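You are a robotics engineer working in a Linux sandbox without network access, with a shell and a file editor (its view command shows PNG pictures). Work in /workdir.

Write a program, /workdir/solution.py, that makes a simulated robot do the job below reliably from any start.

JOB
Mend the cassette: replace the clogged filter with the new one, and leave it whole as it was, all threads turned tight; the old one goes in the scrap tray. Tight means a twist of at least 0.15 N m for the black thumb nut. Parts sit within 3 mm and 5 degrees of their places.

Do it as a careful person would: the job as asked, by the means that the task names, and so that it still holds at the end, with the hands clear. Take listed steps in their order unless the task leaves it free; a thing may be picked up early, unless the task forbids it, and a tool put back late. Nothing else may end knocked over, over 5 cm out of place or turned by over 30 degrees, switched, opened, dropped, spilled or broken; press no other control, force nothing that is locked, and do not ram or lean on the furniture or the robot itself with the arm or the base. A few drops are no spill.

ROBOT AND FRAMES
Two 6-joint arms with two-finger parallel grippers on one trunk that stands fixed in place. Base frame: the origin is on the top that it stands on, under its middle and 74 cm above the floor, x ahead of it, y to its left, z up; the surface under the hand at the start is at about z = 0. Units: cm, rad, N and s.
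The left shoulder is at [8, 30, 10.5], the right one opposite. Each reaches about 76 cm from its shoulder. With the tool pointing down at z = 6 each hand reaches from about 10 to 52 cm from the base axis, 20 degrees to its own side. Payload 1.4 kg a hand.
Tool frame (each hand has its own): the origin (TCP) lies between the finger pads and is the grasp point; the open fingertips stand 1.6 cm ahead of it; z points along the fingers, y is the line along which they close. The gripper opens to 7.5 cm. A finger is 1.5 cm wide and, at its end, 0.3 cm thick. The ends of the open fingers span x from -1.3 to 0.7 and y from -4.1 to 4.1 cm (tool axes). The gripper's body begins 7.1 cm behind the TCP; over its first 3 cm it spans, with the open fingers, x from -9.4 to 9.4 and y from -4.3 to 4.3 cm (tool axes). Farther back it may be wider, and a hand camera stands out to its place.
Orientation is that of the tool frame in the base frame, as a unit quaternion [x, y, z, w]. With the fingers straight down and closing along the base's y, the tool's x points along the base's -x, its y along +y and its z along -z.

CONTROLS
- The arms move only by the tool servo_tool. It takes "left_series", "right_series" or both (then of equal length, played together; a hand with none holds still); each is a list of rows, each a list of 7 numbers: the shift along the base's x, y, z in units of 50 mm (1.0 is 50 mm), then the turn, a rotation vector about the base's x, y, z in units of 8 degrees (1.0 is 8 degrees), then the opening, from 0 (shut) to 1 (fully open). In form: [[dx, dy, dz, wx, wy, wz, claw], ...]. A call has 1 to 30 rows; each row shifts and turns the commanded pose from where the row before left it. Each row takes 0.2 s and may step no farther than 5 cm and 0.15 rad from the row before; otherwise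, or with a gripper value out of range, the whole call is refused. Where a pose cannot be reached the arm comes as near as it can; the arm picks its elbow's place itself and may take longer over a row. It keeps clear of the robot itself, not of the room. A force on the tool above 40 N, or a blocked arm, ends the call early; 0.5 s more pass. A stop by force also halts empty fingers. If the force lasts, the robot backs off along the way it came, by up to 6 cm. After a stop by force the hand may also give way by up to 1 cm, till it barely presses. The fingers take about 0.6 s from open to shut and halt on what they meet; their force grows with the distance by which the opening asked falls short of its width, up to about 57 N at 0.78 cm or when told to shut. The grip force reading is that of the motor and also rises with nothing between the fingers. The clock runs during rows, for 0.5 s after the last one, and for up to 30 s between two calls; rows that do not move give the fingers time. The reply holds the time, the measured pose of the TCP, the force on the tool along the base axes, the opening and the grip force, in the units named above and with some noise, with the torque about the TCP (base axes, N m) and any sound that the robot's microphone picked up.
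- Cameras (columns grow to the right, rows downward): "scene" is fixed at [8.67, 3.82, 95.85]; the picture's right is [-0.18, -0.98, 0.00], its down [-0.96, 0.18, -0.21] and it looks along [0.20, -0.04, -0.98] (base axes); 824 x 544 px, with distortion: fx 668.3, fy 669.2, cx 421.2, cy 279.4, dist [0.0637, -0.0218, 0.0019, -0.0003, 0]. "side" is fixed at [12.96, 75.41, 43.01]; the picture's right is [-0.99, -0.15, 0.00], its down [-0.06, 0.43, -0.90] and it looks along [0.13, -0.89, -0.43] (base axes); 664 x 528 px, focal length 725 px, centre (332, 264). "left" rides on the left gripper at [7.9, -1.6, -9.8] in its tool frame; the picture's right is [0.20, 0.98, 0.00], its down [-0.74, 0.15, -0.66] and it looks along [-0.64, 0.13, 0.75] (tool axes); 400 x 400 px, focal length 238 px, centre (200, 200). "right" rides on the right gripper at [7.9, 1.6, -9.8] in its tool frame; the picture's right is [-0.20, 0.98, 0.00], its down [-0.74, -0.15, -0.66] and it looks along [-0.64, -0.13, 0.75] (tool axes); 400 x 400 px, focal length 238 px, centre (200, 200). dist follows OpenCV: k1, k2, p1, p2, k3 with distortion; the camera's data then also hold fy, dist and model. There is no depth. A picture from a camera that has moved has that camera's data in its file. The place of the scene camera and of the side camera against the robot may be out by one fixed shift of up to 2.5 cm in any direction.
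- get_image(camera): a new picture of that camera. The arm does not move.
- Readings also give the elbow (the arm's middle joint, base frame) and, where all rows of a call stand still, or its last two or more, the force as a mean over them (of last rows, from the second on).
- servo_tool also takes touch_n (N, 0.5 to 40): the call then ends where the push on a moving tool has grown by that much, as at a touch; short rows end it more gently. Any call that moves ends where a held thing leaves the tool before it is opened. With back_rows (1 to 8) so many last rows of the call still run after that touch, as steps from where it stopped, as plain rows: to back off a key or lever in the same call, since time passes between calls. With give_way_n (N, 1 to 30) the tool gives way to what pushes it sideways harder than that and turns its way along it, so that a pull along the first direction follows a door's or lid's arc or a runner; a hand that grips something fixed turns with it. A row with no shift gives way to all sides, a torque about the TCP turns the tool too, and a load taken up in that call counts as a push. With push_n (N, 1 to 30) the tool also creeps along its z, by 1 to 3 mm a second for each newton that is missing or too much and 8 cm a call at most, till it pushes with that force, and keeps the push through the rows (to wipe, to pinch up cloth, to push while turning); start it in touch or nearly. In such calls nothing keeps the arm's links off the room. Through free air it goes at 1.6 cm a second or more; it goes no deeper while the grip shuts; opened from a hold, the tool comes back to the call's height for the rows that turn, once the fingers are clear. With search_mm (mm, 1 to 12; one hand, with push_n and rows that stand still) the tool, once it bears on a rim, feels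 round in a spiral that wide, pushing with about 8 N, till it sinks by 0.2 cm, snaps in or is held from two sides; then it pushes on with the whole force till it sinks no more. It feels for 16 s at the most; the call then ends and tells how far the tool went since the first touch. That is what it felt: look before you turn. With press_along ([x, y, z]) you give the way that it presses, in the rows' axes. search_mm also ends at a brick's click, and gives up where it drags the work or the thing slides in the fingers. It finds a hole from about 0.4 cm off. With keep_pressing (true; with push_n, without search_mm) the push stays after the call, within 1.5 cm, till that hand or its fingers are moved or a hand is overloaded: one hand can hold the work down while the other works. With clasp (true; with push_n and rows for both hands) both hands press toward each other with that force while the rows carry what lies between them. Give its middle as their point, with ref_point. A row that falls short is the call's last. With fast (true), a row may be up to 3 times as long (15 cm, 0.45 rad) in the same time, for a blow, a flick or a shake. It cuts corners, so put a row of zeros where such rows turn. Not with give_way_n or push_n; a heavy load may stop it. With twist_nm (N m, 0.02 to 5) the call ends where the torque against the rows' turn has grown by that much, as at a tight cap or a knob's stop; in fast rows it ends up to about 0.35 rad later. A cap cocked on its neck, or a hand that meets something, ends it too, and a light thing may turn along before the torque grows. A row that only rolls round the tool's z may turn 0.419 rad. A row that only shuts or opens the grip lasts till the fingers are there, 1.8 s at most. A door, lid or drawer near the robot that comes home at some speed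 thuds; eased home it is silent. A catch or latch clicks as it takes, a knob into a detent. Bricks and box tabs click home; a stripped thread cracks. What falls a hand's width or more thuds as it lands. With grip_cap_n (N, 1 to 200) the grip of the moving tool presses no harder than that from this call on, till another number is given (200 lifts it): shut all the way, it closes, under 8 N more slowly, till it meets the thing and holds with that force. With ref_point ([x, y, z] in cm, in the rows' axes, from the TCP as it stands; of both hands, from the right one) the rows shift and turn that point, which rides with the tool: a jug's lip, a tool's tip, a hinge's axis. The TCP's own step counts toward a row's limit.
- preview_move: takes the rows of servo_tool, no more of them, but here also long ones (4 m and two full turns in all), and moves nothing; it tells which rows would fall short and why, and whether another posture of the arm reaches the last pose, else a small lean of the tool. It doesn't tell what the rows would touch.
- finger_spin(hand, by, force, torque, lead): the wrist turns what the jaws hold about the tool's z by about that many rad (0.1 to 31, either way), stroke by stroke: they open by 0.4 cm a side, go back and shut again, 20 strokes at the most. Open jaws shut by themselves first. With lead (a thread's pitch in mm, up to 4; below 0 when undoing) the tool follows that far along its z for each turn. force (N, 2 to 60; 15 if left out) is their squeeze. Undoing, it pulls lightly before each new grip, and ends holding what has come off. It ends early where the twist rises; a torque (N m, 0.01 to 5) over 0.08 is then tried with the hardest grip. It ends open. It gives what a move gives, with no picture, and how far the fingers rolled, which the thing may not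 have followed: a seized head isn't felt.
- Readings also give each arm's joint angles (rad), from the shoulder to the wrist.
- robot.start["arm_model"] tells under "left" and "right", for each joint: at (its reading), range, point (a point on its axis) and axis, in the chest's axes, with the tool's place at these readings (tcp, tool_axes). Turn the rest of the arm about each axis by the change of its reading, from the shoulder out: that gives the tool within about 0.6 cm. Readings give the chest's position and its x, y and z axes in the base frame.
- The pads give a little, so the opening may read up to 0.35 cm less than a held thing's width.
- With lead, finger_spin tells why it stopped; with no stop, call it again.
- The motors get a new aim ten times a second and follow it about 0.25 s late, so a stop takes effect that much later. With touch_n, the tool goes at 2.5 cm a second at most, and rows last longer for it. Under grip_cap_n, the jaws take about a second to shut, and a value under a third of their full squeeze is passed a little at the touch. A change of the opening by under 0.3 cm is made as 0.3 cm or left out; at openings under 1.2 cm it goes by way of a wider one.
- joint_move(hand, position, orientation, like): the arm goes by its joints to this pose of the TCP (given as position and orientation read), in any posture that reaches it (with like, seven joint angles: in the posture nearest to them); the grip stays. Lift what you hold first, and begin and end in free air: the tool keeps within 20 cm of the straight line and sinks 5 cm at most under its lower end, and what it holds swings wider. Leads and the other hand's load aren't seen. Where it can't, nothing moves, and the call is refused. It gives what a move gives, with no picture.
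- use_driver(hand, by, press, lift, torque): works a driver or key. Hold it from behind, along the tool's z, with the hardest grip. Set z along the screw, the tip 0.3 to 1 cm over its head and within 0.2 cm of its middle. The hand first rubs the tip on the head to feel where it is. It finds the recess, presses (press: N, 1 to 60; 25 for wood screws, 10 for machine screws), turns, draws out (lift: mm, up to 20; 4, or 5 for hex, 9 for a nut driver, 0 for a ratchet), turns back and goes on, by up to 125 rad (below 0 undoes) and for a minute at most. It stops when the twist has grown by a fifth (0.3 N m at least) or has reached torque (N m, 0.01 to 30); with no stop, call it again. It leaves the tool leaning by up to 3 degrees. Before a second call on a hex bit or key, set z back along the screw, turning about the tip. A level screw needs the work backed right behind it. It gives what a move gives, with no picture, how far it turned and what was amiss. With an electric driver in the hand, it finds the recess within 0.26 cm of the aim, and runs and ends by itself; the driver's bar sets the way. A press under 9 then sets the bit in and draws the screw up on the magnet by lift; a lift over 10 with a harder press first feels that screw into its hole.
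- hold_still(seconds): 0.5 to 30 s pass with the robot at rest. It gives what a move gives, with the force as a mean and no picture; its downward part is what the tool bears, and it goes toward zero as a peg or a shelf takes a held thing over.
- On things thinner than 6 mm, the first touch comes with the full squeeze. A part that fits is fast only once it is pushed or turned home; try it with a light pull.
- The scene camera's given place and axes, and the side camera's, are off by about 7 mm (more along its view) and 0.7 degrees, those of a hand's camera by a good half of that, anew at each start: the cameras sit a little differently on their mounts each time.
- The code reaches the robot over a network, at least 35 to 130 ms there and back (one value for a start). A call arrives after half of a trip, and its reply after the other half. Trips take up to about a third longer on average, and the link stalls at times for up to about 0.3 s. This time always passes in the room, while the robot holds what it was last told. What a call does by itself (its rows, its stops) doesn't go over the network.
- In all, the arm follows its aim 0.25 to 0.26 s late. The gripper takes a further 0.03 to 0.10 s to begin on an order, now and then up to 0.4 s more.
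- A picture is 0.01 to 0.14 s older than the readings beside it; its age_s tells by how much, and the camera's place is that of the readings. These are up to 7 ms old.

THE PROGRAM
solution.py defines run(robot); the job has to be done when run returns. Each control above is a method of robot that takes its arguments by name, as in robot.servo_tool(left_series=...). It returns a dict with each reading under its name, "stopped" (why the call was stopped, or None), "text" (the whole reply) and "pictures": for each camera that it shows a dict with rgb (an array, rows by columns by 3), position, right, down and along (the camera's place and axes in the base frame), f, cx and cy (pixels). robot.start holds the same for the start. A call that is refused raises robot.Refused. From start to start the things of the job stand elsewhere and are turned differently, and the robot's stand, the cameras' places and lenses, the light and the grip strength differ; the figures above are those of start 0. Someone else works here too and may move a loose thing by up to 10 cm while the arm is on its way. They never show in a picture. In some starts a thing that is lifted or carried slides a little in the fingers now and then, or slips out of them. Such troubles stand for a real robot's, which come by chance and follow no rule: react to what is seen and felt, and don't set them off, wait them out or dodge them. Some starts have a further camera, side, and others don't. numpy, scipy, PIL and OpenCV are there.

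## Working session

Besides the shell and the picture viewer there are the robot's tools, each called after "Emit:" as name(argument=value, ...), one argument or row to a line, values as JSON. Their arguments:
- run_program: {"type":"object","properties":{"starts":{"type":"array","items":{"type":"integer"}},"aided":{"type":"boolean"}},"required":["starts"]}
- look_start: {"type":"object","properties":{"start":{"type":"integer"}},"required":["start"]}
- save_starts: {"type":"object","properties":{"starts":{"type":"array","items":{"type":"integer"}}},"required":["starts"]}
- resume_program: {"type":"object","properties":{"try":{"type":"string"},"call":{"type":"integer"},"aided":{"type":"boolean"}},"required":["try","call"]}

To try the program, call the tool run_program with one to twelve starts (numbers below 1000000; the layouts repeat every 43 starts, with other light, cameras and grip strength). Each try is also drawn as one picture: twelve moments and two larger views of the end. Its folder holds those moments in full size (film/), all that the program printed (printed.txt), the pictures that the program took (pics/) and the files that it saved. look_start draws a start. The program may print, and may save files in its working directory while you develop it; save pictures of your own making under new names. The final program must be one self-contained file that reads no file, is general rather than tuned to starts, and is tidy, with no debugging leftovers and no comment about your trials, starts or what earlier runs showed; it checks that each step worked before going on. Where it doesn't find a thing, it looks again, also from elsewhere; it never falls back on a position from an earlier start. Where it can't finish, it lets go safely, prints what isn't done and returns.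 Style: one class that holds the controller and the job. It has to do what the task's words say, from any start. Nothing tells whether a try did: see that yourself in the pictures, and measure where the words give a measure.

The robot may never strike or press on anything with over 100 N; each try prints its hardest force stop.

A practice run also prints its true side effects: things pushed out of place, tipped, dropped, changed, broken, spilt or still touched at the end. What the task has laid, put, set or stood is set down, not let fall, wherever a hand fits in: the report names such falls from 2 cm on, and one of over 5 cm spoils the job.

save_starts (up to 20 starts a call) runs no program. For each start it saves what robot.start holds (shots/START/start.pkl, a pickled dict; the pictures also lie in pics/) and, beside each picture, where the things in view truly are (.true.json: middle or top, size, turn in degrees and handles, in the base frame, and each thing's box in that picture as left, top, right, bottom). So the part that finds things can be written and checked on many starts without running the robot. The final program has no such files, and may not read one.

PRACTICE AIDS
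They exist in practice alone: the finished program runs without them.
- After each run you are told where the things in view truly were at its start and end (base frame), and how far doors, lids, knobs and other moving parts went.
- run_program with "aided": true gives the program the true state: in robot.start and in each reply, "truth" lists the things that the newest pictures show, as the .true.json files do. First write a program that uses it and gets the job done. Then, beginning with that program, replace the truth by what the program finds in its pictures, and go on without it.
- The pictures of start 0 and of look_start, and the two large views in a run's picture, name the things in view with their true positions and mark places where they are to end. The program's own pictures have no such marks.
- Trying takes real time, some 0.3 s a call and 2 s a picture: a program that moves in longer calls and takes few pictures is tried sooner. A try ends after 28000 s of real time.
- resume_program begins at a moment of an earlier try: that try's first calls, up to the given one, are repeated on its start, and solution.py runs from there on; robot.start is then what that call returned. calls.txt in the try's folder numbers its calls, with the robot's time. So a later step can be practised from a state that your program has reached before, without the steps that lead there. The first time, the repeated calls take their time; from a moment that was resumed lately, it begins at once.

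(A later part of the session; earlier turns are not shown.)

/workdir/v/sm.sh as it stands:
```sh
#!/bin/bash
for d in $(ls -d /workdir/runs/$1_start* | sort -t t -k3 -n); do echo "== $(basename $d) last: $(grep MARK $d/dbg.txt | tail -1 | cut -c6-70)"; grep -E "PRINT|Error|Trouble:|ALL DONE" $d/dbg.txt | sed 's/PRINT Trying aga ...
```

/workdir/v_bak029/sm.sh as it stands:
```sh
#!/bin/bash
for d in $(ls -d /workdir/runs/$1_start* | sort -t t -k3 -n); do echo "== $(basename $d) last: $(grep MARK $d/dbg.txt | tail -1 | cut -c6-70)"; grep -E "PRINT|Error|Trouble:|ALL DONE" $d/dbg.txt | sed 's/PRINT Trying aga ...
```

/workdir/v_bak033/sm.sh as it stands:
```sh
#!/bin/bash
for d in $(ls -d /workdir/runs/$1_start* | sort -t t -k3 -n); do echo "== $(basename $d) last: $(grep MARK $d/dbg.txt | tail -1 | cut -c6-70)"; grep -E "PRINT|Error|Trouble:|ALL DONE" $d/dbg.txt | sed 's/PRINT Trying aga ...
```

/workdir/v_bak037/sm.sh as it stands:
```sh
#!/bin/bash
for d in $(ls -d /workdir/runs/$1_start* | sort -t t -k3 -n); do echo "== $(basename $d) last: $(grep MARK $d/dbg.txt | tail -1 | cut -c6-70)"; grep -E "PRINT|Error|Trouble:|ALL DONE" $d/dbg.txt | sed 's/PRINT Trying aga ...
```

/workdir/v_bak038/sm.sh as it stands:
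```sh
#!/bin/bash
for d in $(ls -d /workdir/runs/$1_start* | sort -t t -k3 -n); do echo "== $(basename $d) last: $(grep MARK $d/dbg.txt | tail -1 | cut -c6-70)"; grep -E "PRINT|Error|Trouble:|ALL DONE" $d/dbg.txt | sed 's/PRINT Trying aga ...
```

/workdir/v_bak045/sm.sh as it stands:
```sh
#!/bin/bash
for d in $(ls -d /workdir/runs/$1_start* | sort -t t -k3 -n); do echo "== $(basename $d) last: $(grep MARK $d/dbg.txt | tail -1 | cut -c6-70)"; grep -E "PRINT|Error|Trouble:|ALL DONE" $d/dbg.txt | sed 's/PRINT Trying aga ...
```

Emit:
run_program(
  starts=[86,87,88,89,90,91,92,94,95,96,97,98],
  aided=true,
)

```text
start 86: the program ran to its end; ended at 1564 s after 789 calls; force stops 0; side effects: none; picture: runs/045_start86/film.png
truly, at the start (base frame, cm): cassette frame middle [27.4, 0.0, 2.8], turned -112.0 degrees; carbon pad middle [27.4, 0.0, 0.7], turned -112.0 degrees; new filter middle [32.1, 24.4, 0.8], turned -151.0 degrees; dust screen middle [27.4, 0.0, 3.1], turned -112.0 degrees; grille middle [27.4, 0.0, 3.9], turned -112.0 degrees; black thumb nut middle [31.2, 9.3, 5.0], turned -112.0 degrees; black thumb nut middle [23.5, -9.2, 5.0], turned -112.0 degrees; clogged filter middle [27.4, 0.0, 1.9], turned -112.0 degrees; scrap tray top [33.5, -22.3, 0.4], turned -94.0 degrees; scrap tray middle [33.5, -22.3, 1.4], turned -94.0 degrees; battery lid middle [33.7, 44.2, 1.7], turned -90.0 degrees; parts board middle [27.9, 49.2, 0.8], turned -90.0 degrees; circuit board middle [30.9, 54.3, 2.1], turned -92.0 degrees; filter cassette leaflet middle [60.8, 6.0, 13.3], turned -92.0 degrees; key mat middle [21.1, 54.4, 1.2], turned -90.0 degrees; remote control leaflet middle [53.3, 66.0, 13.3], turned -90.0 degrees
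truly, at the end (base frame, cm): cassette frame middle [27.4, 0.1, 2.8], turned -112.0 degrees; carbon pad middle [27.3, 0.1, 0.7], turned -112.0 degrees; new filter middle [27.3, 0.1, 1.9], turned 68.0 degrees; dust screen middle [27.4, 0.2, 3.1], turned -112.0 degrees; grille middle [27.4, 0.1, 3.9], turned -112.0 degrees; black thumb nut middle [31.1, 9.4, 5.0], turned -173.0 degrees; black thumb nut middle [23.6, -9.1, 5.0], turned 170.0 degrees; clogged filter middle [33.4, -22.2, 1.2], turned 176.0 degrees; scrap tray top [33.5, -22.3, 0.4], turned -94.0 degrees; black battery middle [26.9, 42.0, 1.5], turned -90.0 degrees; infrared window middle [20.3, 44.2, 1.4], turned -87.0 degrees; black battery middle [26.9, 46.4, 1.5], turned -90.0 degrees; battery lid middle [33.7, 44.2, 1.7], turned -90.0 degrees; parts board middle [27.9, 49.2, 0.8], turned -90.0 degrees; scrap tray middle [33.5, -22.3, 1.4], turned -94.0 degrees; key mat middle [21.1, 54.4, 1.2], turned -90.0 degrees

start 87: the program ran to its end; ended at 1583 s after 786 calls; force stops 0; side effects: none; picture: runs/045_start87/film.png
truly, at the start (base frame, cm): cassette frame middle [36.0, 4.9, 2.8], turned -161.0 degrees; carbon pad middle [36.0, 4.9, 0.7], turned -161.0 degrees; new filter middle [29.4, 18.8, 0.8], turned -21.0 degrees; dust screen middle [36.0, 4.9, 3.1], turned -161.0 degrees; grille middle [36.0, 4.9, 3.9], turned -161.0 degrees; black thumb nut middle [45.4, 8.1, 5.0], turned -161.0 degrees; black thumb nut middle [26.5, 1.6, 5.0], turned -161.0 degrees; clogged filter middle [36.0, 4.9, 1.9], turned -161.0 degrees; scrap tray top [32.8, -24.4, 0.4], turned -28.0 degrees; battery lid middle [38.7, 34.2, 1.7], turned -90.0 degrees; black battery middle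 [31.9, 32.0, 1.5], turned -90.0 degrees; scrap tray middle [32.8, -24.4, 1.4], turned -28.0 degrees; black battery middle [31.9, 36.4, 1.5], turned -90.0 degrees; parts board middle [32.9, 39.2, 0.8], turned -90.0 degrees; circuit board middle [35.9, 44.3, 2.1], turned -92.0 degrees; infrared window middle [25.3, 34.2, 1.4], turned -87.0 degrees
truly, at the end (base frame, cm): cassette frame middle [35.9, 4.9, 2.8], turned -162.0 degrees; carbon pad middle [35.9, 4.9, 0.7], turned -162.0 degrees; new filter middle [35.8, 4.9, 1.9], turned -162.0 degrees; dust screen middle [35.9, 4.9, 3.1], turned -162.0 degrees; grille middle [35.9, 4.9, 3.9], turned -162.0 degrees; black thumb nut middle [45.4, 8.0, 5.0], turned 86.0 degrees; black thumb nut middle [26.4, 1.7, 5.0], turned 90.0 degrees; clogged filter middle [33.0, -24.6, 1.2], turned 62.0 degrees; scrap tray top [32.8, -24.4, 0.4], turned -28.0 degrees; infrared window middle [25.3, 34.2, 1.4], turned -87.0 degrees; black battery middle [31.9, 36.4, 1.5], turned -90.0 degrees; key mat middle [26.1, 44.4, 1.2], turned -90.0 degrees; black battery middle [31.9, 32.0, 1.5], turned -90.0 degrees; parts board middle [32.9, 39.2, 0.8], turned -90.0 degrees; circuit board middle [35.9, 44.3, 2.1], turned -92.0 degrees; battery lid middle [38.7, 34.2, 1.7], turned -90.0 degrees

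start 88: the program ran to its end; ended at 1509 s after 716 calls; force stops 0; side effects: none; picture: runs/045_start88/film.png
truly, at the start (base frame, cm): cassette frame middle [22.7, -4.9, 2.8], turned -82.0 degrees; new filter middle [40.8, 18.0, 0.8], turned -45.0 degrees; dust screen middle [22.7, -4.9, 3.1], turned -82.0 degrees; grille middle [22.7, -4.9, 3.9], turned -82.0 degrees; black thumb nut middle [21.3, 5.0, 5.0], turned -82.0 degrees; black thumb nut middle [24.1, -14.8, 5.0], turned -82.0 degrees; clogged filter middle [22.7, -4.9, 1.9], turned -82.0 degrees; scrap tray top [26.6, -28.1, 0.4], turned -109.0 degrees; battery lid middle [38.7, 39.2, 1.7], turned -90.0 degrees; black battery middle [31.9, 37.0, 1.5], turned -90.0 degrees; black battery middle [31.9, 41.4, 1.5], turned -90.0 degrees; scrap tray middle [26.6, -28.1, 1.4], turned -109.0 degrees; parts board middle [32.9, 44.2, 0.8], turned -90.0 degrees; infrared window middle [25.3, 39.2, 1.4], turned -87.0 degrees; circuit board middle [35.9, 49.3, 2.1], turned -92.0 degrees; key mat middle [26.1, 49.4, 1.2], turned -90.0 degrees
truly, at the end (base frame, cm): cassette frame middle [22.8, -4.8, 2.8], turned -83.0 degrees; carbon pad middle [22.8, -4.8, 0.7], turned -83.0 degrees; new filter middle [22.8, -4.8, 1.9], turned -83.0 degrees; dust screen middle [22.7, -4.8, 3.1], turned -83.0 degrees; grille middle [22.8, -4.8, 3.9], turned -83.0 degrees; black thumb nut middle [21.5, 5.1, 5.0], turned 167.0 degrees; black thumb nut middle [24.0, -14.7, 5.0], turned 126.0 degrees; clogged filter middle [26.4, -28.1, 1.2], turned 161.0 degrees; scrap tray top [26.6, -28.1, 0.4], turned -109.0 degrees; infrared window middle [25.3, 39.2, 1.4], turned -87.0 degrees; black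 battery middle [31.9, 37.0, 1.5], turned -90.0 degrees; black battery middle [31.9, 41.4, 1.5], turned -90.0 degrees; scrap tray middle [26.6, -28.1, 1.4], turned -109.0 degrees; key mat middle [26.1, 49.4, 1.2], turned -90.0 degrees; parts board middle [32.9, 44.2, 0.8], turned -90.0 degrees; battery lid middle [38.7, 39.2, 1.7], turned -90.0 degrees

start 89: the program ran to its end; ended at 1472 s after 717 calls; force stops 0; side effects: none; picture: runs/045_start89/film.png
truly, at the start (base frame, cm): cassette frame middle [26.8, -4.4, 2.8], turned -156.0 degrees; carbon pad middle [26.8, -4.4, 0.7], turned -156.0 degrees; new filter middle [27.4, 19.7, 0.8], turned -53.0 degrees; dust screen middle [26.8, -4.4, 3.1], turned -156.0 degrees; grille middle [26.8, -4.4, 3.9], turned -156.0 degrees; black thumb nut middle [35.9, -0.3, 5.0], turned -156.0 degrees; black thumb nut middle [17.7, -8.6, 5.0], turned -156.0 degrees; clogged filter middle [26.8, -4.4, 1.9], turned -156.0 degrees; scrap tray top [25.2, -25.1, 0.4], turned -56.0 degrees; battery lid middle [38.7, 39.2, 1.7], turned -90.0 degrees; black battery middle [31.9, 37.0, 1.5], turned -90.0 degrees; black battery middle [31.9, 41.4, 1.5], turned -90.0 degrees; scrap tray middle [25.2, -25.1, 1.4], turned -56.0 degrees; parts board middle [32.9, 44.2, 0.8], turned -90.0 degrees; infrared window middle [25.3, 39.2, 1.4], turned -87.0 degrees; circuit board middle [35.9, 49.3, 2.1], turned -92.0 degrees
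truly, at the end (base frame, cm): cassette frame middle [26.6, -4.2, 2.8], turned -155.0 degrees; carbon pad middle [26.6, -4.2, 0.7], turned -155.0 degrees; new filter middle [26.6, -4.2, 1.9], turned -155.0 degrees; dust screen middle [26.6, -4.2, 3.1], turned -155.0 degrees; grille middle [26.6, -4.2, 3.9], turned -155.0 degrees; black thumb nut middle [35.6, 0.1, 5.0], turned -172.0 degrees; black thumb nut middle [17.5, -8.5, 5.0], turned 79.0 degrees; clogged filter middle [25.1, -25.0, 1.2], turned -147.0 degrees; scrap tray top [25.2, -25.1, 0.4], turned -56.0 degrees; infrared window middle [25.3, 39.2, 1.4], turned -87.0 degrees; black battery middle [31.9, 37.0, 1.5], turned -90.0 degrees; black battery middle [31.9, 41.4, 1.5], turned -90.0 degrees; parts board middle [32.9, 44.2, 0.8], turned -90.0 degrees; key mat middle [26.1, 49.4, 1.2], turned -90.0 degrees; battery lid middle [38.7, 39.2, 1.7], turned -90.0 degrees; scrap tray middle [25.2, -25.1, 1.4], turned -56.0 degrees

start 90: the program ran to its end; ended at 1175 s after 588 calls; force stops 0; side effects: none; picture: runs/045_start90/film.png
truly, at the start (base frame, cm): cassette frame middle [35.0, 2.2, 2.8], turned -126.0 degrees; carbon pad middle [35.0, 2.2, 0.7], turned -126.0 degrees; new filter middle [14.9, 7.2, 0.8], turned -150.0 degrees; dust screen middle [35.0, 2.2, 3.1], turned -126.0 degrees; grille middle [35.0, 2.2, 3.9], turned -126.0 degrees; black thumb nut middle [40.9, 10.2, 5.0], turned -126.0 degrees; black thumb nut middle [29.0, -5.9, 5.0], turned -126.0 degrees; clogged filter middle [35.0, 2.2, 1.9], turned -126.0 degrees; battery lid middle [33.7, 39.2, 1.7], turned -90.0 degrees; black battery middle [26.9, 37.0, 1.5], turned -90.0 degrees; scrap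 tray middle [24.7, -27.8, 1.4], turned -87.0 degrees; black battery middle [26.9, 41.4, 1.5], turned -90.0 degrees; parts board middle [27.9, 44.2, 0.8], turned -90.0 degrees; infrared window middle [20.3, 39.2, 1.4], turned -87.0 degrees; filter cassette leaflet middle [58.6, -6.0, 13.3], turned -87.0 degrees; remote control leaflet middle [53.3, 61.0, 13.3], turned -90.0 degrees
truly, at the end (base frame, cm): cassette frame middle [28.3, 1.3, 2.8], turned -114.0 degrees; carbon pad middle [28.3, 1.3, 0.7], turned -114.0 degrees; new filter middle [28.3, 1.3, 1.9], turned -114.0 degrees; dust screen middle [28.2, 1.2, 3.1], turned -114.0 degrees; grille middle [28.3, 1.2, 3.9], turned -114.0 degrees; black thumb nut middle [32.4, 10.4, 5.0], turned 127.0 degrees; black thumb nut middle [8.8, -10.5, 0.7], turned -169.0 degrees; clogged filter middle [24.7, -27.8, 1.2], turned -177.0 degrees; black battery middle [26.9, 37.0, 1.5], turned -90.0 degrees; black battery middle [26.9, 41.4, 1.5], turned -90.0 degrees; infrared window middle [20.3, 39.2, 1.4], turned -87.0 degrees; parts board middle [27.9, 44.2, 0.8], turned -90.0 degrees; battery lid middle [33.7, 39.2, 1.7], turned -90.0 degrees; scrap tray middle [24.7, -27.8, 1.4], turned -87.0 degrees; front shell middle [27.4, 73.3, 2.2], turned -89.0 degrees; parts board middle [27.9, 77.8, 0.8], turned -90.0 degrees

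start 91: the program ran to its end; ended at 1519 s after 747 calls; force stops 0; side effects: none; picture: runs/045_start91/film.png
truly, at the start (base frame, cm): cassette frame middle [18.9, -1.2, 2.8], turned -51.0 degrees; carbon pad middle [18.9, -1.2, 0.7], turned -51.0 degrees; new filter middle [20.4, 20.5, 0.8], turned -151.0 degrees; dust screen middle [18.9, -1.2, 3.1], turned -51.0 degrees; grille middle [18.9, -1.2, 3.9], turned -51.0 degrees; black thumb nut middle [12.6, 6.6, 5.0], turned -51.0 degrees; black thumb nut middle [25.2, -9.0, 5.0], turned -51.0 degrees; clogged filter middle [18.9, -1.2, 1.9], turned -51.0 degrees; scrap tray top [38.5, 5.1, 0.4], turned -8.0 degrees; battery lid middle [38.7, 39.2, 1.7], turned -90.0 degrees; black battery middle [31.9, 37.0, 1.5], turned -90.0 degrees; black battery middle [31.9, 41.4, 1.5], turned -90.0 degrees; parts board middle [32.9, 44.2, 0.8], turned -90.0 degrees; infrared window middle [25.3, 39.2, 1.4], turned -87.0 degrees; circuit board middle [35.9, 49.3, 2.1], turned -92.0 degrees; key mat middle [26.1, 49.4, 1.2], turned -90.0 degrees
truly, at the end (base frame, cm): cassette frame middle [19.0, -1.3, 2.8], turned -52.0 degrees; carbon pad middle [19.0, -1.3, 0.7], turned -52.0 degrees; new filter middle [19.0, -1.3, 1.9], turned 128.0 degrees; dust screen middle [19.1, -1.4, 3.1], turned -52.0 degrees; grille middle [19.1, -1.4, 3.9], turned -52.0 degrees; black thumb nut middle [12.8, 6.5, 5.0], turned -118.0 degrees; black thumb nut middle [25.2, -9.2, 5.0], turned -132.0 degrees; clogged filter middle [38.4, 5.0, 1.2], turned -98.0 degrees; scrap tray top [38.5, 5.1, 0.4], turned -8.0 degrees; infrared window middle [25.3, 39.2, 1.4], turned -87.0 degrees; black battery middle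 [31.9, 37.0, 1.5], turned -90.0 degrees; black battery middle [31.9, 41.4, 1.5], turned -90.0 degrees; parts board middle [32.9, 44.2, 0.8], turned -90.0 degrees; battery lid middle [38.7, 39.2, 1.7], turned -90.0 degrees; front shell middle [32.4, 73.3, 2.2], turned -89.0 degrees; scrap tray middle [38.5, 5.1, 1.4], turned -8.0 degrees

start 92: the program ran to its end; ended at 1468 s after 741 calls; force stops 0; side effects: none; picture: runs/045_start92/film.png
truly, at the start (base frame, cm): cassette frame middle [38.9, 3.1, 2.8], turned -76.0 degrees; carbon pad middle [38.9, 3.1, 0.7], turned -76.0 degrees; new filter middle [20.1, 20.8, 0.8], turned -12.0 degrees; dust screen middle [38.9, 3.1, 3.1], turned -76.0 degrees; grille middle [38.9, 3.1, 3.9], turned -76.0 degrees; black thumb nut middle [36.5, 12.8, 5.0], turned -76.0 degrees; black thumb nut middle [41.3, -6.6, 5.0], turned -76.0 degrees; clogged filter middle [38.9, 3.1, 1.9], turned -76.0 degrees; scrap tray top [27.6, -25.8, 0.4], turned -97.0 degrees; battery lid middle [38.7, 39.2, 1.7], turned -90.0 degrees; black battery middle [31.9, 37.0, 1.5], turned -90.0 degrees; scrap tray middle [27.6, -25.8, 1.4], turned -97.0 degrees; black battery middle [31.9, 41.4, 1.5], turned -90.0 degrees; parts board middle [32.9, 44.2, 0.8], turned -90.0 degrees; circuit board middle [35.9, 49.3, 2.1], turned -92.0 degrees; key mat middle [26.1, 49.4, 1.2], turned -90.0 degrees
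truly, at the end (base frame, cm): cassette frame middle [39.1, 2.6, 2.8], turned -77.0 degrees; carbon pad middle [39.1, 2.7, 0.7], turned -77.0 degrees; new filter middle [39.1, 2.7, 1.9], turned -77.0 degrees; dust screen middle [39.1, 2.7, 3.1], turned -77.0 degrees; grille middle [39.1, 2.7, 3.9], turned -76.0 degrees; black thumb nut middle [36.8, 12.4, 5.0], turned -140.0 degrees; black thumb nut middle [41.4, -7.1, 5.0], turned 145.0 degrees; clogged filter middle [27.7, -25.9, 1.2], turned 173.0 degrees; scrap tray top [27.6, -25.8, 0.4], turned -97.0 degrees; infrared window middle [25.3, 39.2, 1.4], turned -87.0 degrees; black battery middle [31.9, 37.0, 1.5], turned -90.0 degrees; parts board middle [32.9, 44.2, 0.8], turned -90.0 degrees; battery lid middle [38.7, 39.2, 1.7], turned -90.0 degrees; scrap tray middle [27.6, -25.8, 1.4], turned -97.0 degrees; front shell middle [32.4, 73.3, 2.2], turned -89.0 degrees; remote control leaflet middle [58.3, 61.0, 13.3], turned -90.0 degrees

start 94: the program ran to its end; ended at 1531 s after 742 calls; force stops 0; side effects: none; picture: runs/045_start94/film.png
truly, at the start (base frame, cm): cassette frame middle [39.7, 3.9, 2.8], turned -109.0 degrees; carbon pad middle [39.7, 3.9, 0.7], turned -109.0 degrees; new filter middle [20.7, -6.4, 0.8], turned -13.0 degrees; dust screen middle [39.7, 3.9, 3.1], turned -109.0 degrees; grille middle [39.7, 3.9, 3.9], turned -109.0 degrees; black thumb nut middle [42.9, 13.3, 5.0], turned -109.0 degrees; black thumb nut middle [36.5, -5.6, 5.0], turned -109.0 degrees; clogged filter middle [39.7, 3.9, 1.9], turned -109.0 degrees; scrap tray top [33.1, -25.4, 0.4], turned -81.0 degrees; scrap tray middle [33.1, -25.4, 1.4], turned -81.0 degrees; battery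 lid middle [38.7, 39.2, 1.7], turned -90.0 degrees; black battery middle [31.9, 37.0, 1.5], turned -90.0 degrees; black battery middle [31.9, 41.4, 1.5], turned -90.0 degrees; parts board middle [32.9, 44.2, 0.8], turned -90.0 degrees; infrared window middle [25.3, 39.2, 1.4], turned -87.0 degrees; circuit board middle [35.9, 49.3, 2.1], turned -92.0 degrees
truly, at the end (base frame, cm): cassette frame middle [39.6, 3.8, 2.8], turned -109.0 degrees; carbon pad middle [39.6, 3.8, 0.7], turned -109.0 degrees; new filter middle [39.5, 3.8, 1.9], turned -109.0 degrees; dust screen middle [39.5, 3.8, 3.1], turned -109.0 degrees; grille middle [39.5, 3.8, 3.9], turned -109.0 degrees; black thumb nut middle [42.8, 13.2, 5.0], turned 154.0 degrees; black thumb nut middle [36.3, -5.7, 5.0], turned 86.0 degrees; clogged filter middle [32.9, -25.3, 1.2], turned -171.0 degrees; scrap tray top [33.1, -25.4, 0.4], turned -81.0 degrees; infrared window middle [25.3, 39.2, 1.4], turned -87.0 degrees; black battery middle [31.9, 37.0, 1.5], turned -90.0 degrees; black battery middle [31.9, 41.4, 1.5], turned -90.0 degrees; parts board middle [32.9, 44.2, 0.8], turned -90.0 degrees; key mat middle [26.1, 49.4, 1.2], turned -90.0 degrees; battery lid middle [38.7, 39.2, 1.7], turned -90.0 degrees; circuit board middle [35.9, 49.3, 2.1], turned -92.0 degrees

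start 95: the program ran to its end; ended at 1527 s after 829 calls; force stops 0; side effects: none; picture: runs/045_start95/film.png
truly, at the start (base frame, cm): cassette frame middle [23.7, -1.2, 2.8], turned -132.0 degrees; carbon pad middle [23.7, -1.2, 0.7], turned -132.0 degrees; new filter middle [28.9, 18.7, 0.8], turned -24.0 degrees; dust screen middle [23.7, -1.2, 3.1], turned -132.0 degrees; grille middle [23.7, -1.2, 3.9], turned -132.0 degrees; black thumb nut middle [30.4, 6.3, 5.0], turned -132.0 degrees; black thumb nut middle [17.1, -8.7, 5.0], turned -132.0 degrees; clogged filter middle [23.7, -1.2, 1.9], turned -132.0 degrees; scrap tray top [24.2, -27.1, 0.4], turned -72.0 degrees; battery lid middle [33.7, 39.2, 1.7], turned -90.0 degrees; black battery middle [26.9, 37.0, 1.5], turned -90.0 degrees; scrap tray middle [24.2, -27.1, 1.4], turned -72.0 degrees; black battery middle [26.9, 41.4, 1.5], turned -90.0 degrees; parts board middle [27.9, 44.2, 0.8], turned -90.0 degrees; circuit board middle [30.9, 49.3, 2.1], turned -92.0 degrees; infrared window middle [20.3, 39.2, 1.4], turned -87.0 degrees
truly, at the end (base frame, cm): cassette frame middle [23.7, -1.1, 2.8], turned -131.0 degrees; carbon pad middle [23.7, -1.1, 0.7], turned -131.0 degrees; new filter middle [23.7, -1.0, 1.9], turned -131.0 degrees; dust screen middle [23.8, -1.1, 3.1], turned -131.0 degrees; grille middle [23.8, -1.1, 3.9], turned -131.0 degrees; black thumb nut middle [30.3, 6.5, 5.0], turned 37.0 degrees; black thumb nut middle [17.1, -8.6, 5.0], turned 123.0 degrees; clogged filter middle [24.0, -27.1, 1.2], turned -162.0 degrees; scrap tray top [24.2, -27.1, 0.4], turned -72.0 degrees; black battery middle [26.9, 37.0, 1.5], turned -90.0 degrees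; black battery middle [26.9, 41.4, 1.5], turned -90.0 degrees; infrared window middle [20.3, 39.2, 1.4], turned -87.0 degrees; battery lid middle [33.7, 39.2, 1.7], turned -90.0 degrees; parts board middle [27.9, 44.2, 0.8], turned -90.0 degrees; scrap tray middle [24.2, -27.1, 1.4], turned -72.0 degrees; key mat middle [21.1, 49.4, 1.2], turned -90.0 degrees

start 96: the program ran to its end; ended at 1458 s after 741 calls; force stops 0; side effects: none; picture: runs/045_start96/film.png
truly, at the start (base frame, cm): cassette frame middle [32.7, -0.1, 2.8], turned -62.0 degrees; carbon pad middle [32.7, -0.1, 0.7], turned -62.0 degrees; new filter middle [18.4, 7.3, 0.8], turned -98.0 degrees; dust screen middle [32.7, -0.1, 3.1], turned -62.0 degrees; grille middle [32.7, -0.1, 3.9], turned -62.0 degrees; black thumb nut middle [28.0, 8.7, 5.0], turned -62.0 degrees; black thumb nut middle [37.3, -9.0, 5.0], turned -62.0 degrees; clogged filter middle [32.7, -0.1, 1.9], turned -62.0 degrees; scrap tray top [30.0, -18.7, 0.4], turned -89.0 degrees; scrap tray middle [30.0, -18.7, 1.4], turned -89.0 degrees; battery lid middle [33.7, 44.2, 1.7], turned -90.0 degrees; black battery middle [26.9, 42.0, 1.5], turned -90.0 degrees; filter cassette leaflet middle [56.1, 14.6, 13.3], turned -89.0 degrees; black battery middle [26.9, 46.4, 1.5], turned -90.0 degrees; parts board middle [27.9, 49.2, 0.8], turned -90.0 degrees; circuit board middle [30.9, 54.3, 2.1], turned -92.0 degrees
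truly, at the end (base frame, cm): cassette frame middle [32.3, -0.4, 2.8], turned -64.0 degrees; carbon pad middle [32.3, -0.4, 0.7], turned -64.0 degrees; new filter middle [32.3, -0.5, 1.9], turned -64.0 degrees; dust screen middle [32.2, -0.4, 3.1], turned -64.0 degrees; grille middle [32.3, -0.4, 3.9], turned -63.0 degrees; black thumb nut middle [27.8, 8.6, 5.0], turned -170.0 degrees; black thumb nut middle [36.7, -9.4, 5.0], turned 105.0 degrees; clogged filter middle [29.6, -18.8, 1.2], turned -179.0 degrees; scrap tray top [30.0, -18.7, 0.4], turned -89.0 degrees; black battery middle [26.9, 42.0, 1.5], turned -90.0 degrees; black battery middle [26.9, 46.4, 1.5], turned -90.0 degrees; infrared window middle [20.3, 44.2, 1.4], turned -87.0 degrees; battery lid middle [33.7, 44.2, 1.7], turned -90.0 degrees; parts board middle [27.9, 49.2, 0.8], turned -90.0 degrees; circuit board middle [30.9, 54.3, 2.1], turned -92.0 degrees; key mat middle [21.1, 54.4, 1.2], turned -90.0 degrees

start 97: the program ran to its end; ended at 1324 s after 669 calls; force stops 0; side effects: none; picture: runs/045_start97/film.png
truly, at the start (base frame, cm): cassette frame middle [23.8, -1.3, 2.8], turned -77.0 degrees; carbon pad middle [23.8, -1.3, 0.7], turned -77.0 degrees; new filter middle [31.4, 19.2, 0.8], turned 2.0 degrees; dust screen middle [23.8, -1.3, 3.1], turned -77.0 degrees; grille middle [23.8, -1.3, 3.9], turned -77.0 degrees; black thumb nut middle [21.6, 8.4, 5.0], turned -77.0 degrees; black thumb nut middle [25.9, -11.1, 5.0], turned -77.0 degrees; clogged filter middle [23.8, -1.3, 1.9], turned -77.0 degrees; scrap tray top [28.2, -27.5, 0.4], turned -91.0 degrees; battery lid middle [38.7, 39.2, 1.7], turned -90.0 degrees; black battery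 middle [31.9, 37.0, 1.5], turned -90.0 degrees; scrap tray middle [28.2, -27.5, 1.4], turned -91.0 degrees; black battery middle [31.9, 41.4, 1.5], turned -90.0 degrees; parts board middle [32.9, 44.2, 0.8], turned -90.0 degrees; infrared window middle [25.3, 39.2, 1.4], turned -87.0 degrees; circuit board middle [35.9, 49.3, 2.1], turned -92.0 degrees
truly, at the end (base frame, cm): cassette frame middle [23.9, -1.3, 2.8], turned -81.0 degrees; carbon pad middle [23.9, -1.3, 0.7], turned -81.0 degrees; new filter middle [23.8, -1.3, 1.9], turned -81.0 degrees; dust screen middle [23.9, -1.3, 3.1], turned -81.0 degrees; grille middle [23.9, -1.3, 3.9], turned -81.0 degrees; black thumb nut middle [22.3, 8.6, 5.0], turned -137.0 degrees; black thumb nut middle [25.4, -11.2, 5.0], turned 178.0 degrees; clogged filter middle [28.3, -27.6, 1.2], turned 179.0 degrees; scrap tray top [28.2, -27.5, 0.4], turned -91.0 degrees; infrared window middle [25.3, 39.2, 1.4], turned -87.0 degrees; black battery middle [31.9, 37.0, 1.5], turned -90.0 degrees; black battery middle [31.9, 41.4, 1.5], turned -90.0 degrees; key mat middle [26.1, 49.4, 1.2], turned -90.0 degrees; parts board middle [32.9, 44.2, 0.8], turned -90.0 degrees; scrap tray middle [28.2, -27.5, 1.4], turned -91.0 degrees; battery lid middle [38.7, 39.2, 1.7], turned -90.0 degrees

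start 98: the program ran to its end; ended at 1560 s after 796 calls; force stops 0; side effects: none; picture: runs/045_start98/film.png
truly, at the start (base frame, cm): cassette frame middle [16.0, 1.9, 2.8], turned -51.0 degrees; carbon pad middle [16.0, 1.9, 0.7], turned -51.0 degrees; new filter middle [20.3, 21.5, 0.8], turned 171.0 degrees; dust screen middle [16.0, 1.9, 3.1], turned -51.0 degrees; grille middle [16.0, 1.9, 3.9], turned -51.0 degrees; black thumb nut middle [9.7, 9.7, 5.0], turned -51.0 degrees; black thumb nut middle [22.2, -5.9, 5.0], turned -51.0 degrees; clogged filter middle [16.0, 1.9, 1.9], turned -51.0 degrees; scrap tray top [24.7, -20.2, 0.4], turned -63.0 degrees; battery lid middle [33.7, 44.2, 1.7], turned -90.0 degrees; black battery middle [26.9, 42.0, 1.5], turned -90.0 degrees; scrap tray middle [24.7, -20.2, 1.4], turned -63.0 degrees; black battery middle [26.9, 46.4, 1.5], turned -90.0 degrees; parts board middle [27.9, 49.2, 0.8], turned -90.0 degrees; filter cassette leaflet middle [56.3, 9.2, 13.3], turned -102.0 degrees; infrared window middle [20.3, 44.2, 1.4], turned -87.0 degrees
truly, at the end (base frame, cm): cassette frame middle [16.0, 1.7, 2.8], turned -53.0 degrees; carbon pad middle [15.9, 1.7, 0.7], turned -52.0 degrees; new filter middle [16.0, 1.6, 1.9], turned 128.0 degrees; dust screen middle [15.9, 1.7, 3.1], turned -52.0 degrees; grille middle [16.0, 1.6, 3.9], turned -52.0 degrees; black thumb nut middle [9.9, 9.6, 5.0], turned -62.0 degrees; black thumb nut middle [22.1, -6.3, 5.0], turned -157.0 degrees; clogged filter middle [24.5, -20.2, 1.2], turned -154.0 degrees; scrap tray top [24.7, -20.2, 0.4], turned -63.0 degrees; black battery middle [26.9, 42.0, 1.5], turned -90.0 degrees; infrared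 window middle [20.3, 44.2, 1.4], turned -87.0 degrees; black battery middle [26.9, 46.4, 1.5], turned -90.0 degrees; battery lid middle [33.7, 44.2, 1.7], turned -90.0 degrees; parts board middle [27.9, 49.2, 0.8], turned -90.0 degrees; key mat middle [21.1, 54.4, 1.2], turned -90.0 degrees; scrap tray middle [24.7, -20.2, 1.4], turned -63.0 degrees
```

```bash
cd /workdir/v; ./sm.sh 045 130 9; cd ..; grep -H '!!' runs/045*/dbg.txt | grep -v "torque grew" | cut -c1-220
```

```text
== 045_start86 last: put the cassette back in its place call 788 t 1558.80 cpu 37.89 0
      1 something is under the screen.
      1 the new filter was not where it had been.
      1 the screen slipped out of the left hand.
      1 the way back is not clear.
      1 ALL DONE
== 045_start87 last: put the cassette back in its place call 785 t 1577.60 cpu 40.66 0
      1 the clogged filter slipped out of the right hand.
      1 the screen slipped out of the right hand.
      1 ALL DONE
== 045_start88 last: put the cassette back in its place call 715 t 1503.70 cpu 34.76 0
      1 the right hand did not get its grip.
      1 the grille was not where it had been.
      1 ALL DONE
== 045_start89 last: put the cassette back in its place call 716 t 1467.00 cpu 35.49 0
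      1 ALL DONE
== 045_start90 last: tighten the left nut call 569 t 1137.90 cpu 30.37 05:43:16
      1 the right hand did not get its grip.
      1 the right nut was not where it had been.
      4 there is no room to put the right nut down.
      1 <run_path>.Trouble: there is no room to put the right nut down
== 045_start91 last: put the cassette back in its place call 746 t 1513.30 cpu 33.62 0
      1 the screen slipped out of the right hand.
      1 something is in the way of the right hand.
      1 ALL DONE
== 045_start92 last: put the cassette back in its place call 740 t 1463.10 cpu 36.93 0
      1 ALL DONE
== 045_start94 last: put the cassette back in its place call 741 t 1525.50 cpu 38.95 0
      1 the screen slipped out of the left hand.
      1 the right hand did not get its grip.
      1 ALL DONE
== 045_start95 last: put the cassette back in its place call 828 t 1522.10 cpu 34.03 0
      1 ALL DONE
== 045_start96 last: put the cassette back in its place call 740 t 1453.00 cpu 34.56 0
      1 the left hand did not get its grip.
      1 the grille was not where it had been.
      1 ALL DONE
== 045_start97 last: put the cassette back in its place call 668 t 1319.50 cpu 32.13 0
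      1 ALL DONE
== 045_start98 last: put the cassette back in its place call 795 t 1555.20 cpu 44.23 0
      1 the left hand did not get its grip.
      1 the new filter was not where it had been.
      3 the screen slipped out of the left hand.
      1 ALL DONE
runs/045_start86/dbg.txt:   !! 420 824.30 {'stopped': 'stopped in row 6 (left hand): the held thing left the tool; the commanded pose is now the measured one'}
runs/045_start87/dbg.txt:   !! 343 708.00 {'stopped': 'stopped in row 13 (right hand): the held thing left the tool; the commanded pose is now the measured one'}
runs/045_start87/dbg.txt:   !! 444 893.30 {'stopped': 'stopped in row 27 (right hand): the held thing left the tool; the commanded pose is now the measured one'}
runs/045_start89/dbg.txt:   !! 686 1416.00 {'right hand out of reach, approached as far as the arm can': "row 1 (row 1: the arm can't take that pose from this posture; short by 0.0 cm and 0.07 rad)"}
runs/045_start91/dbg.txt:   !! 311 654.00 {'stopped': 'stopped in row 8 (right hand): the held thing left the tool; the commanded pose is now the measured one'}
runs/045_start94/dbg.txt:   !! 304 643.80 {'stopped': 'stopped in row 7 (left hand): the held thing left the tool; the commanded pose is now the measured one'}
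runs/045_start96/dbg.txt:   !! 582 1144.40 {'left hand out of reach, approached as far as the arm can': "row 1 (row 1: the arm can't take that pose from this posture; short by 0.0 cm and 0.087 rad)"}
runs/045_start96/dbg.txt:   !! 712 1404.80 {'right hand out of reach, approached as far as the arm can': "row 1 (row 1: the arm can't take that pose from this posture; short by 0.0 cm and 0.087 rad)"}
runs/045_start97/dbg.txt:   !! 658 1301.60 {'right hand out of reach, approached as far as the arm can': "row 1 (row 1: the arm can't take that pose from this posture; short by 0.0 cm and 0.07 rad)"}
runs/045_start98/dbg.txt:   !! 425 836.30 {'stopped': 'stopped in row 6 (left hand): the held thing left the tool; the commanded pose is now the measured one'}
runs/045_start98/dbg.txt:   !! 449 877.30 {'stopped': 'stopped in row 1 (left hand): the held thing left the tool; the commanded pose is now the measured one'}
runs/045_start98/dbg.txt:   !! 468 913.60 {'stopped': 'stopped in row 5 (left hand): the held thing left the tool; the commanded pose is now the measured one'}
```

```bash
cd /workdir/runs; awk '/MARK tighten the left/{f=1} f' 045_start90/dbg.txt | grep -v "learn\|settle\|descend" | cut -c1-170 | head -50; grep -E "parking_place|set_down" 045_start90/dbg.txt | head -5
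```

```text
MARK tighten the left nut call 569 t 1137.90 cpu 30.37 05:43:16
screw_on right @ 569 1137.90
 start_nut right @ 569 1137.90
  take right nut .. .. @ 569 1137.90
   recognise view right nut -> 0.06
   grasp right [  15.11  -10.88    1.55 -112.64] 2.60 20 @ 573 1148.60
PRINT Trying again: the right hand did not get its grip.
screw_on right @ 585 1171.70
 start_nut right @ 585 1171.70
  take right nut .. .. @ 585 1171.70
   recognise view right nut -> 6.45
PRINT Trying again: the right nut was not where it had been.
screw_on right @ 588 1174.50
 start_nut right @ 588 1174.50
  take right nut .. .. @ 588 1174.50
   park right nut @ 588 1174.50
    parking_place grille -> [19.    7.    0.   68.74]
    parking_place grille -> [ 32.    21.     0.   152.74]
    parking_place right nut .. .. 1.20 .. -> None
PRINT Trying again: there is no room to put the right nut down.
screw_on right @ 588 1174.50
 start_nut right @ 588 1174.50
  take right nut .. .. @ 588 1174.50
   park right nut @ 588 1174.50
    parking_place grille -> [19.    7.    0.   68.74]
    parking_place grille -> [ 32.    21.     0.   152.74]
    parking_place right nut .. .. 1.20 .. -> None
PRINT Trying again: there is no room to put the right nut down.
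screw_on right @ 588 1174.50
 start_nut right @ 588 1174.50
  take right nut .. .. @ 588 1174.50
   park right nut @ 588 1174.50
    parking_place grille -> [19.    7.    0.   68.74]
    parking_place grille -> [ 32.    21.     0.   152.74]
    parking_place right nut .. .. 1.20 .. -> None
PRINT Trying again: there is no room to put the right nut down.
screw_on right @ 588 1174.50
 start_nut right @ 588 1174.50
  take right nut .. .. @ 588 1174.50
   park right nut @ 588 1174.50
    parking_place grille -> [19.    7.    0.   68.74]
    parking_place grille -> [ 32.    21.     0.   152.74]
    parking_place right nut .. .. 1.20 .. -> None
PRINT Trying again: there is no room to put the right nut down.
screw_on right @ 588 1174.50
 start_nut right @ 588 1174.50
  take right nut .. .. @ 588 1174.50
   park right nut @ 588 1174.50
    parking_place grille -> [19.    7.    0.   68.74]
    parking_place grille -> [ 32.    21.     0.   152.74]
 parking_place grille -> [27.   22.    0.    8.96]
 parking_place grille -> [ 18.   -13.     0.   -15.04]
 parking_place left nut .. .. 1.20 .. -> [ 27.    30.     0.   -18.53]
 set_down left [ 27.    30.     0.   -18.53] @ 174 362.60
 parking_place grille -> [29.   21.    0.   -3.69]
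```

```bash
cd /workdir/v; cat 6plan.py
```

```text
    # ------------------------------------------------------------ room on the table

    def cassette(self):
        return flat(*self.state[self.stack[-1].slot])

    def stud(self, hand):
        """The place of the stud on a hand's side."""
        place = self.cassette()
        return apply(place, (STUD * SIDE[hand] * np.sign(place[1, 0]), 0, 0))[:2]

    def boxes(self, ignored=None):
        """The corners of the cassette and of the known things around it."""
        boxes = [apply(self.place_of(thing), corners(thing.shape.size)) for thing in self.loose if thing is not ignored]
        return boxes + ([] if ignored is self.stack[0] else [apply(self.cassette(), corners((22.8, 6, STUD_TOP)))])

    def footprints(self, boxes):
        covered = np.zeros(self.votes.shape, np.uint8)
        for box in boxes:
            cv2.fillConvexPoly(covered, cv2.convexHull(np.rint((box[:, :2] - (MAP_X[0], MAP_Y[0])) / CELL).astype(np.int32)), 1)
        return covered

    def colours(self, view):
        """The chroma of the map's cells where a view shows them well and no known thing is in the way."""
        eye, hidden = self.eye(view.hand, view.q, view.slack), view.hidden.astype(np.uint8)
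        for box in self.boxes():
            if (apply(inverse(eye), box)[:, 2] > 1).all():
                hide(hidden, view.picture, apply(inverse(eye), box))
        masked = SimpleNamespace(**{**vars(view), "hidden": cv2.dilate(hidden, np.ones((7, 7))) > 0})
        colours = self.ground(masked, chroma(view.rgb), 0, MAP_X, MAP_Y)
        colours[np.hypot(MAP_X - eye[0, 3], MAP_Y[:, None] - eye[1, 3]) > 1.6 * eye[2, 3]] = np.nan
        return colours

    def vote(self, view, weight=1, tolerance=1):
        """Enters into the map where a view shows bare table and where something else."""
        unlike = np.linalg.norm((self.colours(view) - self.arms[view.hand].table_colour) / (.09, .13), axis=2)
        self.votes += weight * (2 * (unlike < 1) - (unlike >= tolerance))

    def chart(self, views):
        """Maps the bare table, and from it how far to the side each arm may go."""
        self.votes = 1.0 * cv2.dilate(self.footprints(self.boxes()), np.ones((9, 9)))
        for hand, arm in self.arms.items():
            colours = np.vstack([self.colours(view).reshape(-1, 2) for view in views if view.hand == hand])
            bluish = np.abs(colours[:, 1] - np.nanpercentile(colours[:, 1], 80)) < .1
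            arm.table_colour = np.median(colours[bluish], axis=0)
        for view in views:
            self.vote(view)
        bare = MAP_Y[(self.votes > 0).sum(1) * CELL > 8]
        for hand, arm in self.arms.items():
            arm.bound = max(arm.bound, (bare * SIDE[hand]).max() - 1)

    def margins(self, places, size, ignored=None, kept=()):
        """How far a thing of this size would stay from all else and from the boxes kept free, at each row of x, y and yaw."""
        free = cv2.medianBlur((self.votes > 0).astype(np.uint8), 3) & ~self.footprints([*self.boxes(ignored), *kept])
        clearance = (cv2.distanceTransform(np.pad(free, 1), cv2.DIST_L2, 5)[1:-1, 1:-1] - .5) * CELL
        along, across = np.mgrid[-.5:.5:15j, -.5:.5:3j].reshape(2, -1) * np.reshape(size[:2], (2, 1))
        x, y, yaw = np.transpose(places)[..., None]
        columns = (x + along * np.cos(yaw) - across * np.sin(yaw) - MAP_X[0]) / CELL
        rows = (y + along * np.sin(yaw) + across * np.cos(yaw) - MAP_Y[0]) / CELL
        return map_coordinates(clearance, [rows, columns], order=1).min(1)

    def reaches(self, points):
        """The distances of points from each arm's base."""
        return {hand: np.linalg.norm(points - arm.points[0, :2], axis=-1) for hand, arm in self.arms.items()}

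    def carrier(self, thing):
        return next((hand for hand, arm in self.arms.items() if arm.held is thing), None)

    def grips(self, thing, hands, depth):
        """Yields ever less handy sets of hands with their poses in the thing's frame."""
        length, hand = thing.shape.size[0], self.carrier(thing)
        if hand:
            yield [(hand, inverse(self.arms[hand].grasp))]
        elif length < 5:
            yield [(hand, down(0, 0, depth, turn)) for hand in hands for turn in np.arange(12) * np.pi / 6]
        else:
            for shift, lean in ((0, 0), (0, .1), (.1, 0), (.1, .1), (.18, .1), (.28, .1), (.28, .25)):
                yield [(hand, down(x * length, 0, depth + .5 * lean, turn) @ pose(turn=(0, pitch, 0)))
                       for hand, turn, x, pitch in product(hands, (0, np.pi), {shift, -shift}, {lean, -lean})]

    def finger_clash(self, thing, goal):
        """Over how many cells of the map the open fingers, which widen upward, would meet other things at this pose."""
        clash = 0
        for box in [] if thing in self.stack else self.boxes(thing):
            height = box[:, 2].max() - goal[2, 3] + TIP
            fingers = corners((1.5 + .9 * height, thing.shape.size[1] + 2 + .3 * height, 0)) - (.45 * height, 0, 0)
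            clash += (height > .1) * (self.footprints([box]) & self.footprints([apply(goal, fingers)])).sum()
        return clash

    def plan(self, thing, targets, hands=HANDS, source=None, depth=None):
        """A hand and a grip that take a thing from where it lies to one of the targets, or None."""
        held = self.carrier(thing)
        sources = [source] if source is not None else [] if held else [self.place_of(thing)]
        if depth is None:
            depth = TIP + (.45 if thing.shape is FILTER else .25 * any(place[2, 3] > .3 for place in sources))
        awkward = None
        for grips in self.grips(thing, hands, depth):
            options = []
            for (hand, grip), target in product(grips, targets):
                goals = [place @ grip for place in (*sources, target)]
                roll = max(abs(self.roll_for(hand, goal)) for goal in goals)
                reach = max(self.reaches(goal[:2, 3])[hand] for goal in goals)
                if roll > 2 or reach > 54 or not held and thing.tried.count((hand, grip.round(1).tolist())) > 1:
                    continue
                room = min(self.room(hand, raised(goal, rise)) for goal in goals for rise in (0, 3))
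                if room > .07:
                    strain = max(reach - STEADY_REACH, 0)
                    flaw = 3 * strain + (self.finger_clash(thing, goals[0]) if sources and source is None else 0)
                    merit = min(room, .2) - reach / 150 - roll / 50 - flaw ** .5
                    options.append(SimpleNamespace(hand=hand, grip=grip, target=target, merit=merit, flaw=flaw,
                                                   strain=strain + max(abs(grip[0, 3]) - 2.5, 0)))
            best = max(options, key=lambda option: option.merit, default=None)
            if best and not best.flaw:
                return best
            if best and (not awkward or best.flaw < awkward.flaw / 2):
                awkward = best
        return awkward

    def parking_place(self, thing, hands=HANDS, onward=(), least=1.2, kept=()):
        """A bare place to which one of the hands can carry a thing, and from which it can go onward; or None."""
        hand, size = self.carrier(thing), thing.shape.size
        now = self.tool(hand) @ self.arms[hand].grasp if hand else self.place_of(thing)
        here, hands = np.r_[now[:2, 3], yaw_of(now)], [hand] if hand else hands
        turns = np.arange(-7, 8) * np.pi / 15 if size[0] > 5 else np.zeros(1)
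        places = np.array(list(product(np.arange(12, 39), np.arange(-60, 61), here[2] + turns)))
        reach = np.min([self.reaches(places[:, :2])[hand] for hand in hands], axis=0)
        places, reach = (values[(17 < reach) & (reach < 39)] for values in (places, reach))
        margins = self.margins(places, size, thing, kept)
        long, way = size[0] > 5, np.linalg.norm(places[:, :2] - here[:2], axis=1)
        to_side = np.min([self.arms[side].bound - places[:, 1] * SIDE[side] for side in HANDS], axis=0)
        cost = (np.maximum((4 if long else 5.5) - margins, 0) ** 2 + np.maximum(np.abs(reach - 28) - 7, 0)
                + np.maximum(19 - np.hypot(*places[:, :2].T), 0) + .3 * np.maximum(18 - to_side, 0)
                + .5 * np.abs(places[:, 2] - here[2]) + .1 * (way if long else np.abs(reach - 24)))
        cost[margins < least] = np.inf
        found, strain = None, np.inf
        for _ in range(60):
            if cost.min() == np.inf or strain < 1:
                break
            best = places[cost.argmin()]
            plans = [self.plan(thing, [flat(*best)], hands)]
            plans += [self.plan_empty_handed(thing, onward, flat(*best))] if onward and plans[0] else []
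            if all(plans) and sum(plan.strain for plan in plans) < strain - 1.5:
                found, strain = flat(*best), sum(plan.strain for plan in plans)
            cost[np.linalg.norm((places - best) * (1, 1, 5), axis=1) < 3] = np.inf
        return found

    def room_for_layers(self):
        """The boxes that the grille and the screen are going to take up on the table."""
        layer, kept = self.stack[-1], []
        for _ in range(2):
            place = self.parking_place(layer, kept=kept)
            kept += [] if place is None else [apply(place, corners(layer.shape.size))]
        return kept

    def plan_empty_handed(self, thing, targets, source):
        return self.plan(SimpleNamespace(**vars(thing)), targets, source=source)

    def way_is_clear(self, start, end):
        """Whether the cassette can slide straight from one x, y and yaw to another."""
        margins = self.margins(between(start, end, 25), (22.8, 6), self.stack[0])
        return margins.min() > min(1.0, margins[0] - .3, margins[-1] - .3)

    def work_place(self):
        """The x, y and yaw at which both hands get at the cassette with ease: where it is, if that will do."""
        grille = self.stack[-1]
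        here = self.state[grille.slot].copy()
        places = np.vstack([here, np.mgrid[16:35, -14:15, .6:2.6:.1].reshape(3, -1).T])
        places[:, 2] = here[2] + wrap(places[:, 2] - here[2], np.pi)
        along = np.c_[np.cos(places[:, 2]), np.sin(places[:, 2])] * np.sign(np.sin(places[:, 2:]))
        near, far = np.sort(list(self.reaches(places[:, :2]).values()), axis=0)
        excess = [12 * (np.abs(along[:, 0]) - .4), 2 * (3 - self.margins(places, (22.8, 6), self.stack[0])),
                  near - 36, .3 * (far - 39), far - 41, .5 * (24 - places[:, 0])]
        for hand in HANDS:
            studs = places[:, :2] + along * STUD * SIDE[hand]
            excess += [self.reaches(studs)[hand] - 34, 21 - self.reaches(studs)[hand], 21 - np.linalg.norm(studs, axis=1)]
        cost = (np.maximum(excess, 0) ** 2).sum(0) + .05 * np.linalg.norm((places - here) * (1, 1, 8), axis=1)
        cost[0] -= 5
        for i in np.argsort(cost)[:1500]:
            if i == 0 or self.way_is_clear(here, places[i]) and self.plan(grille, [flat(*places[i], grille.level)], depth=.3):
                return places[i]
        raise Trouble("there is no room to work on the cassette")
```

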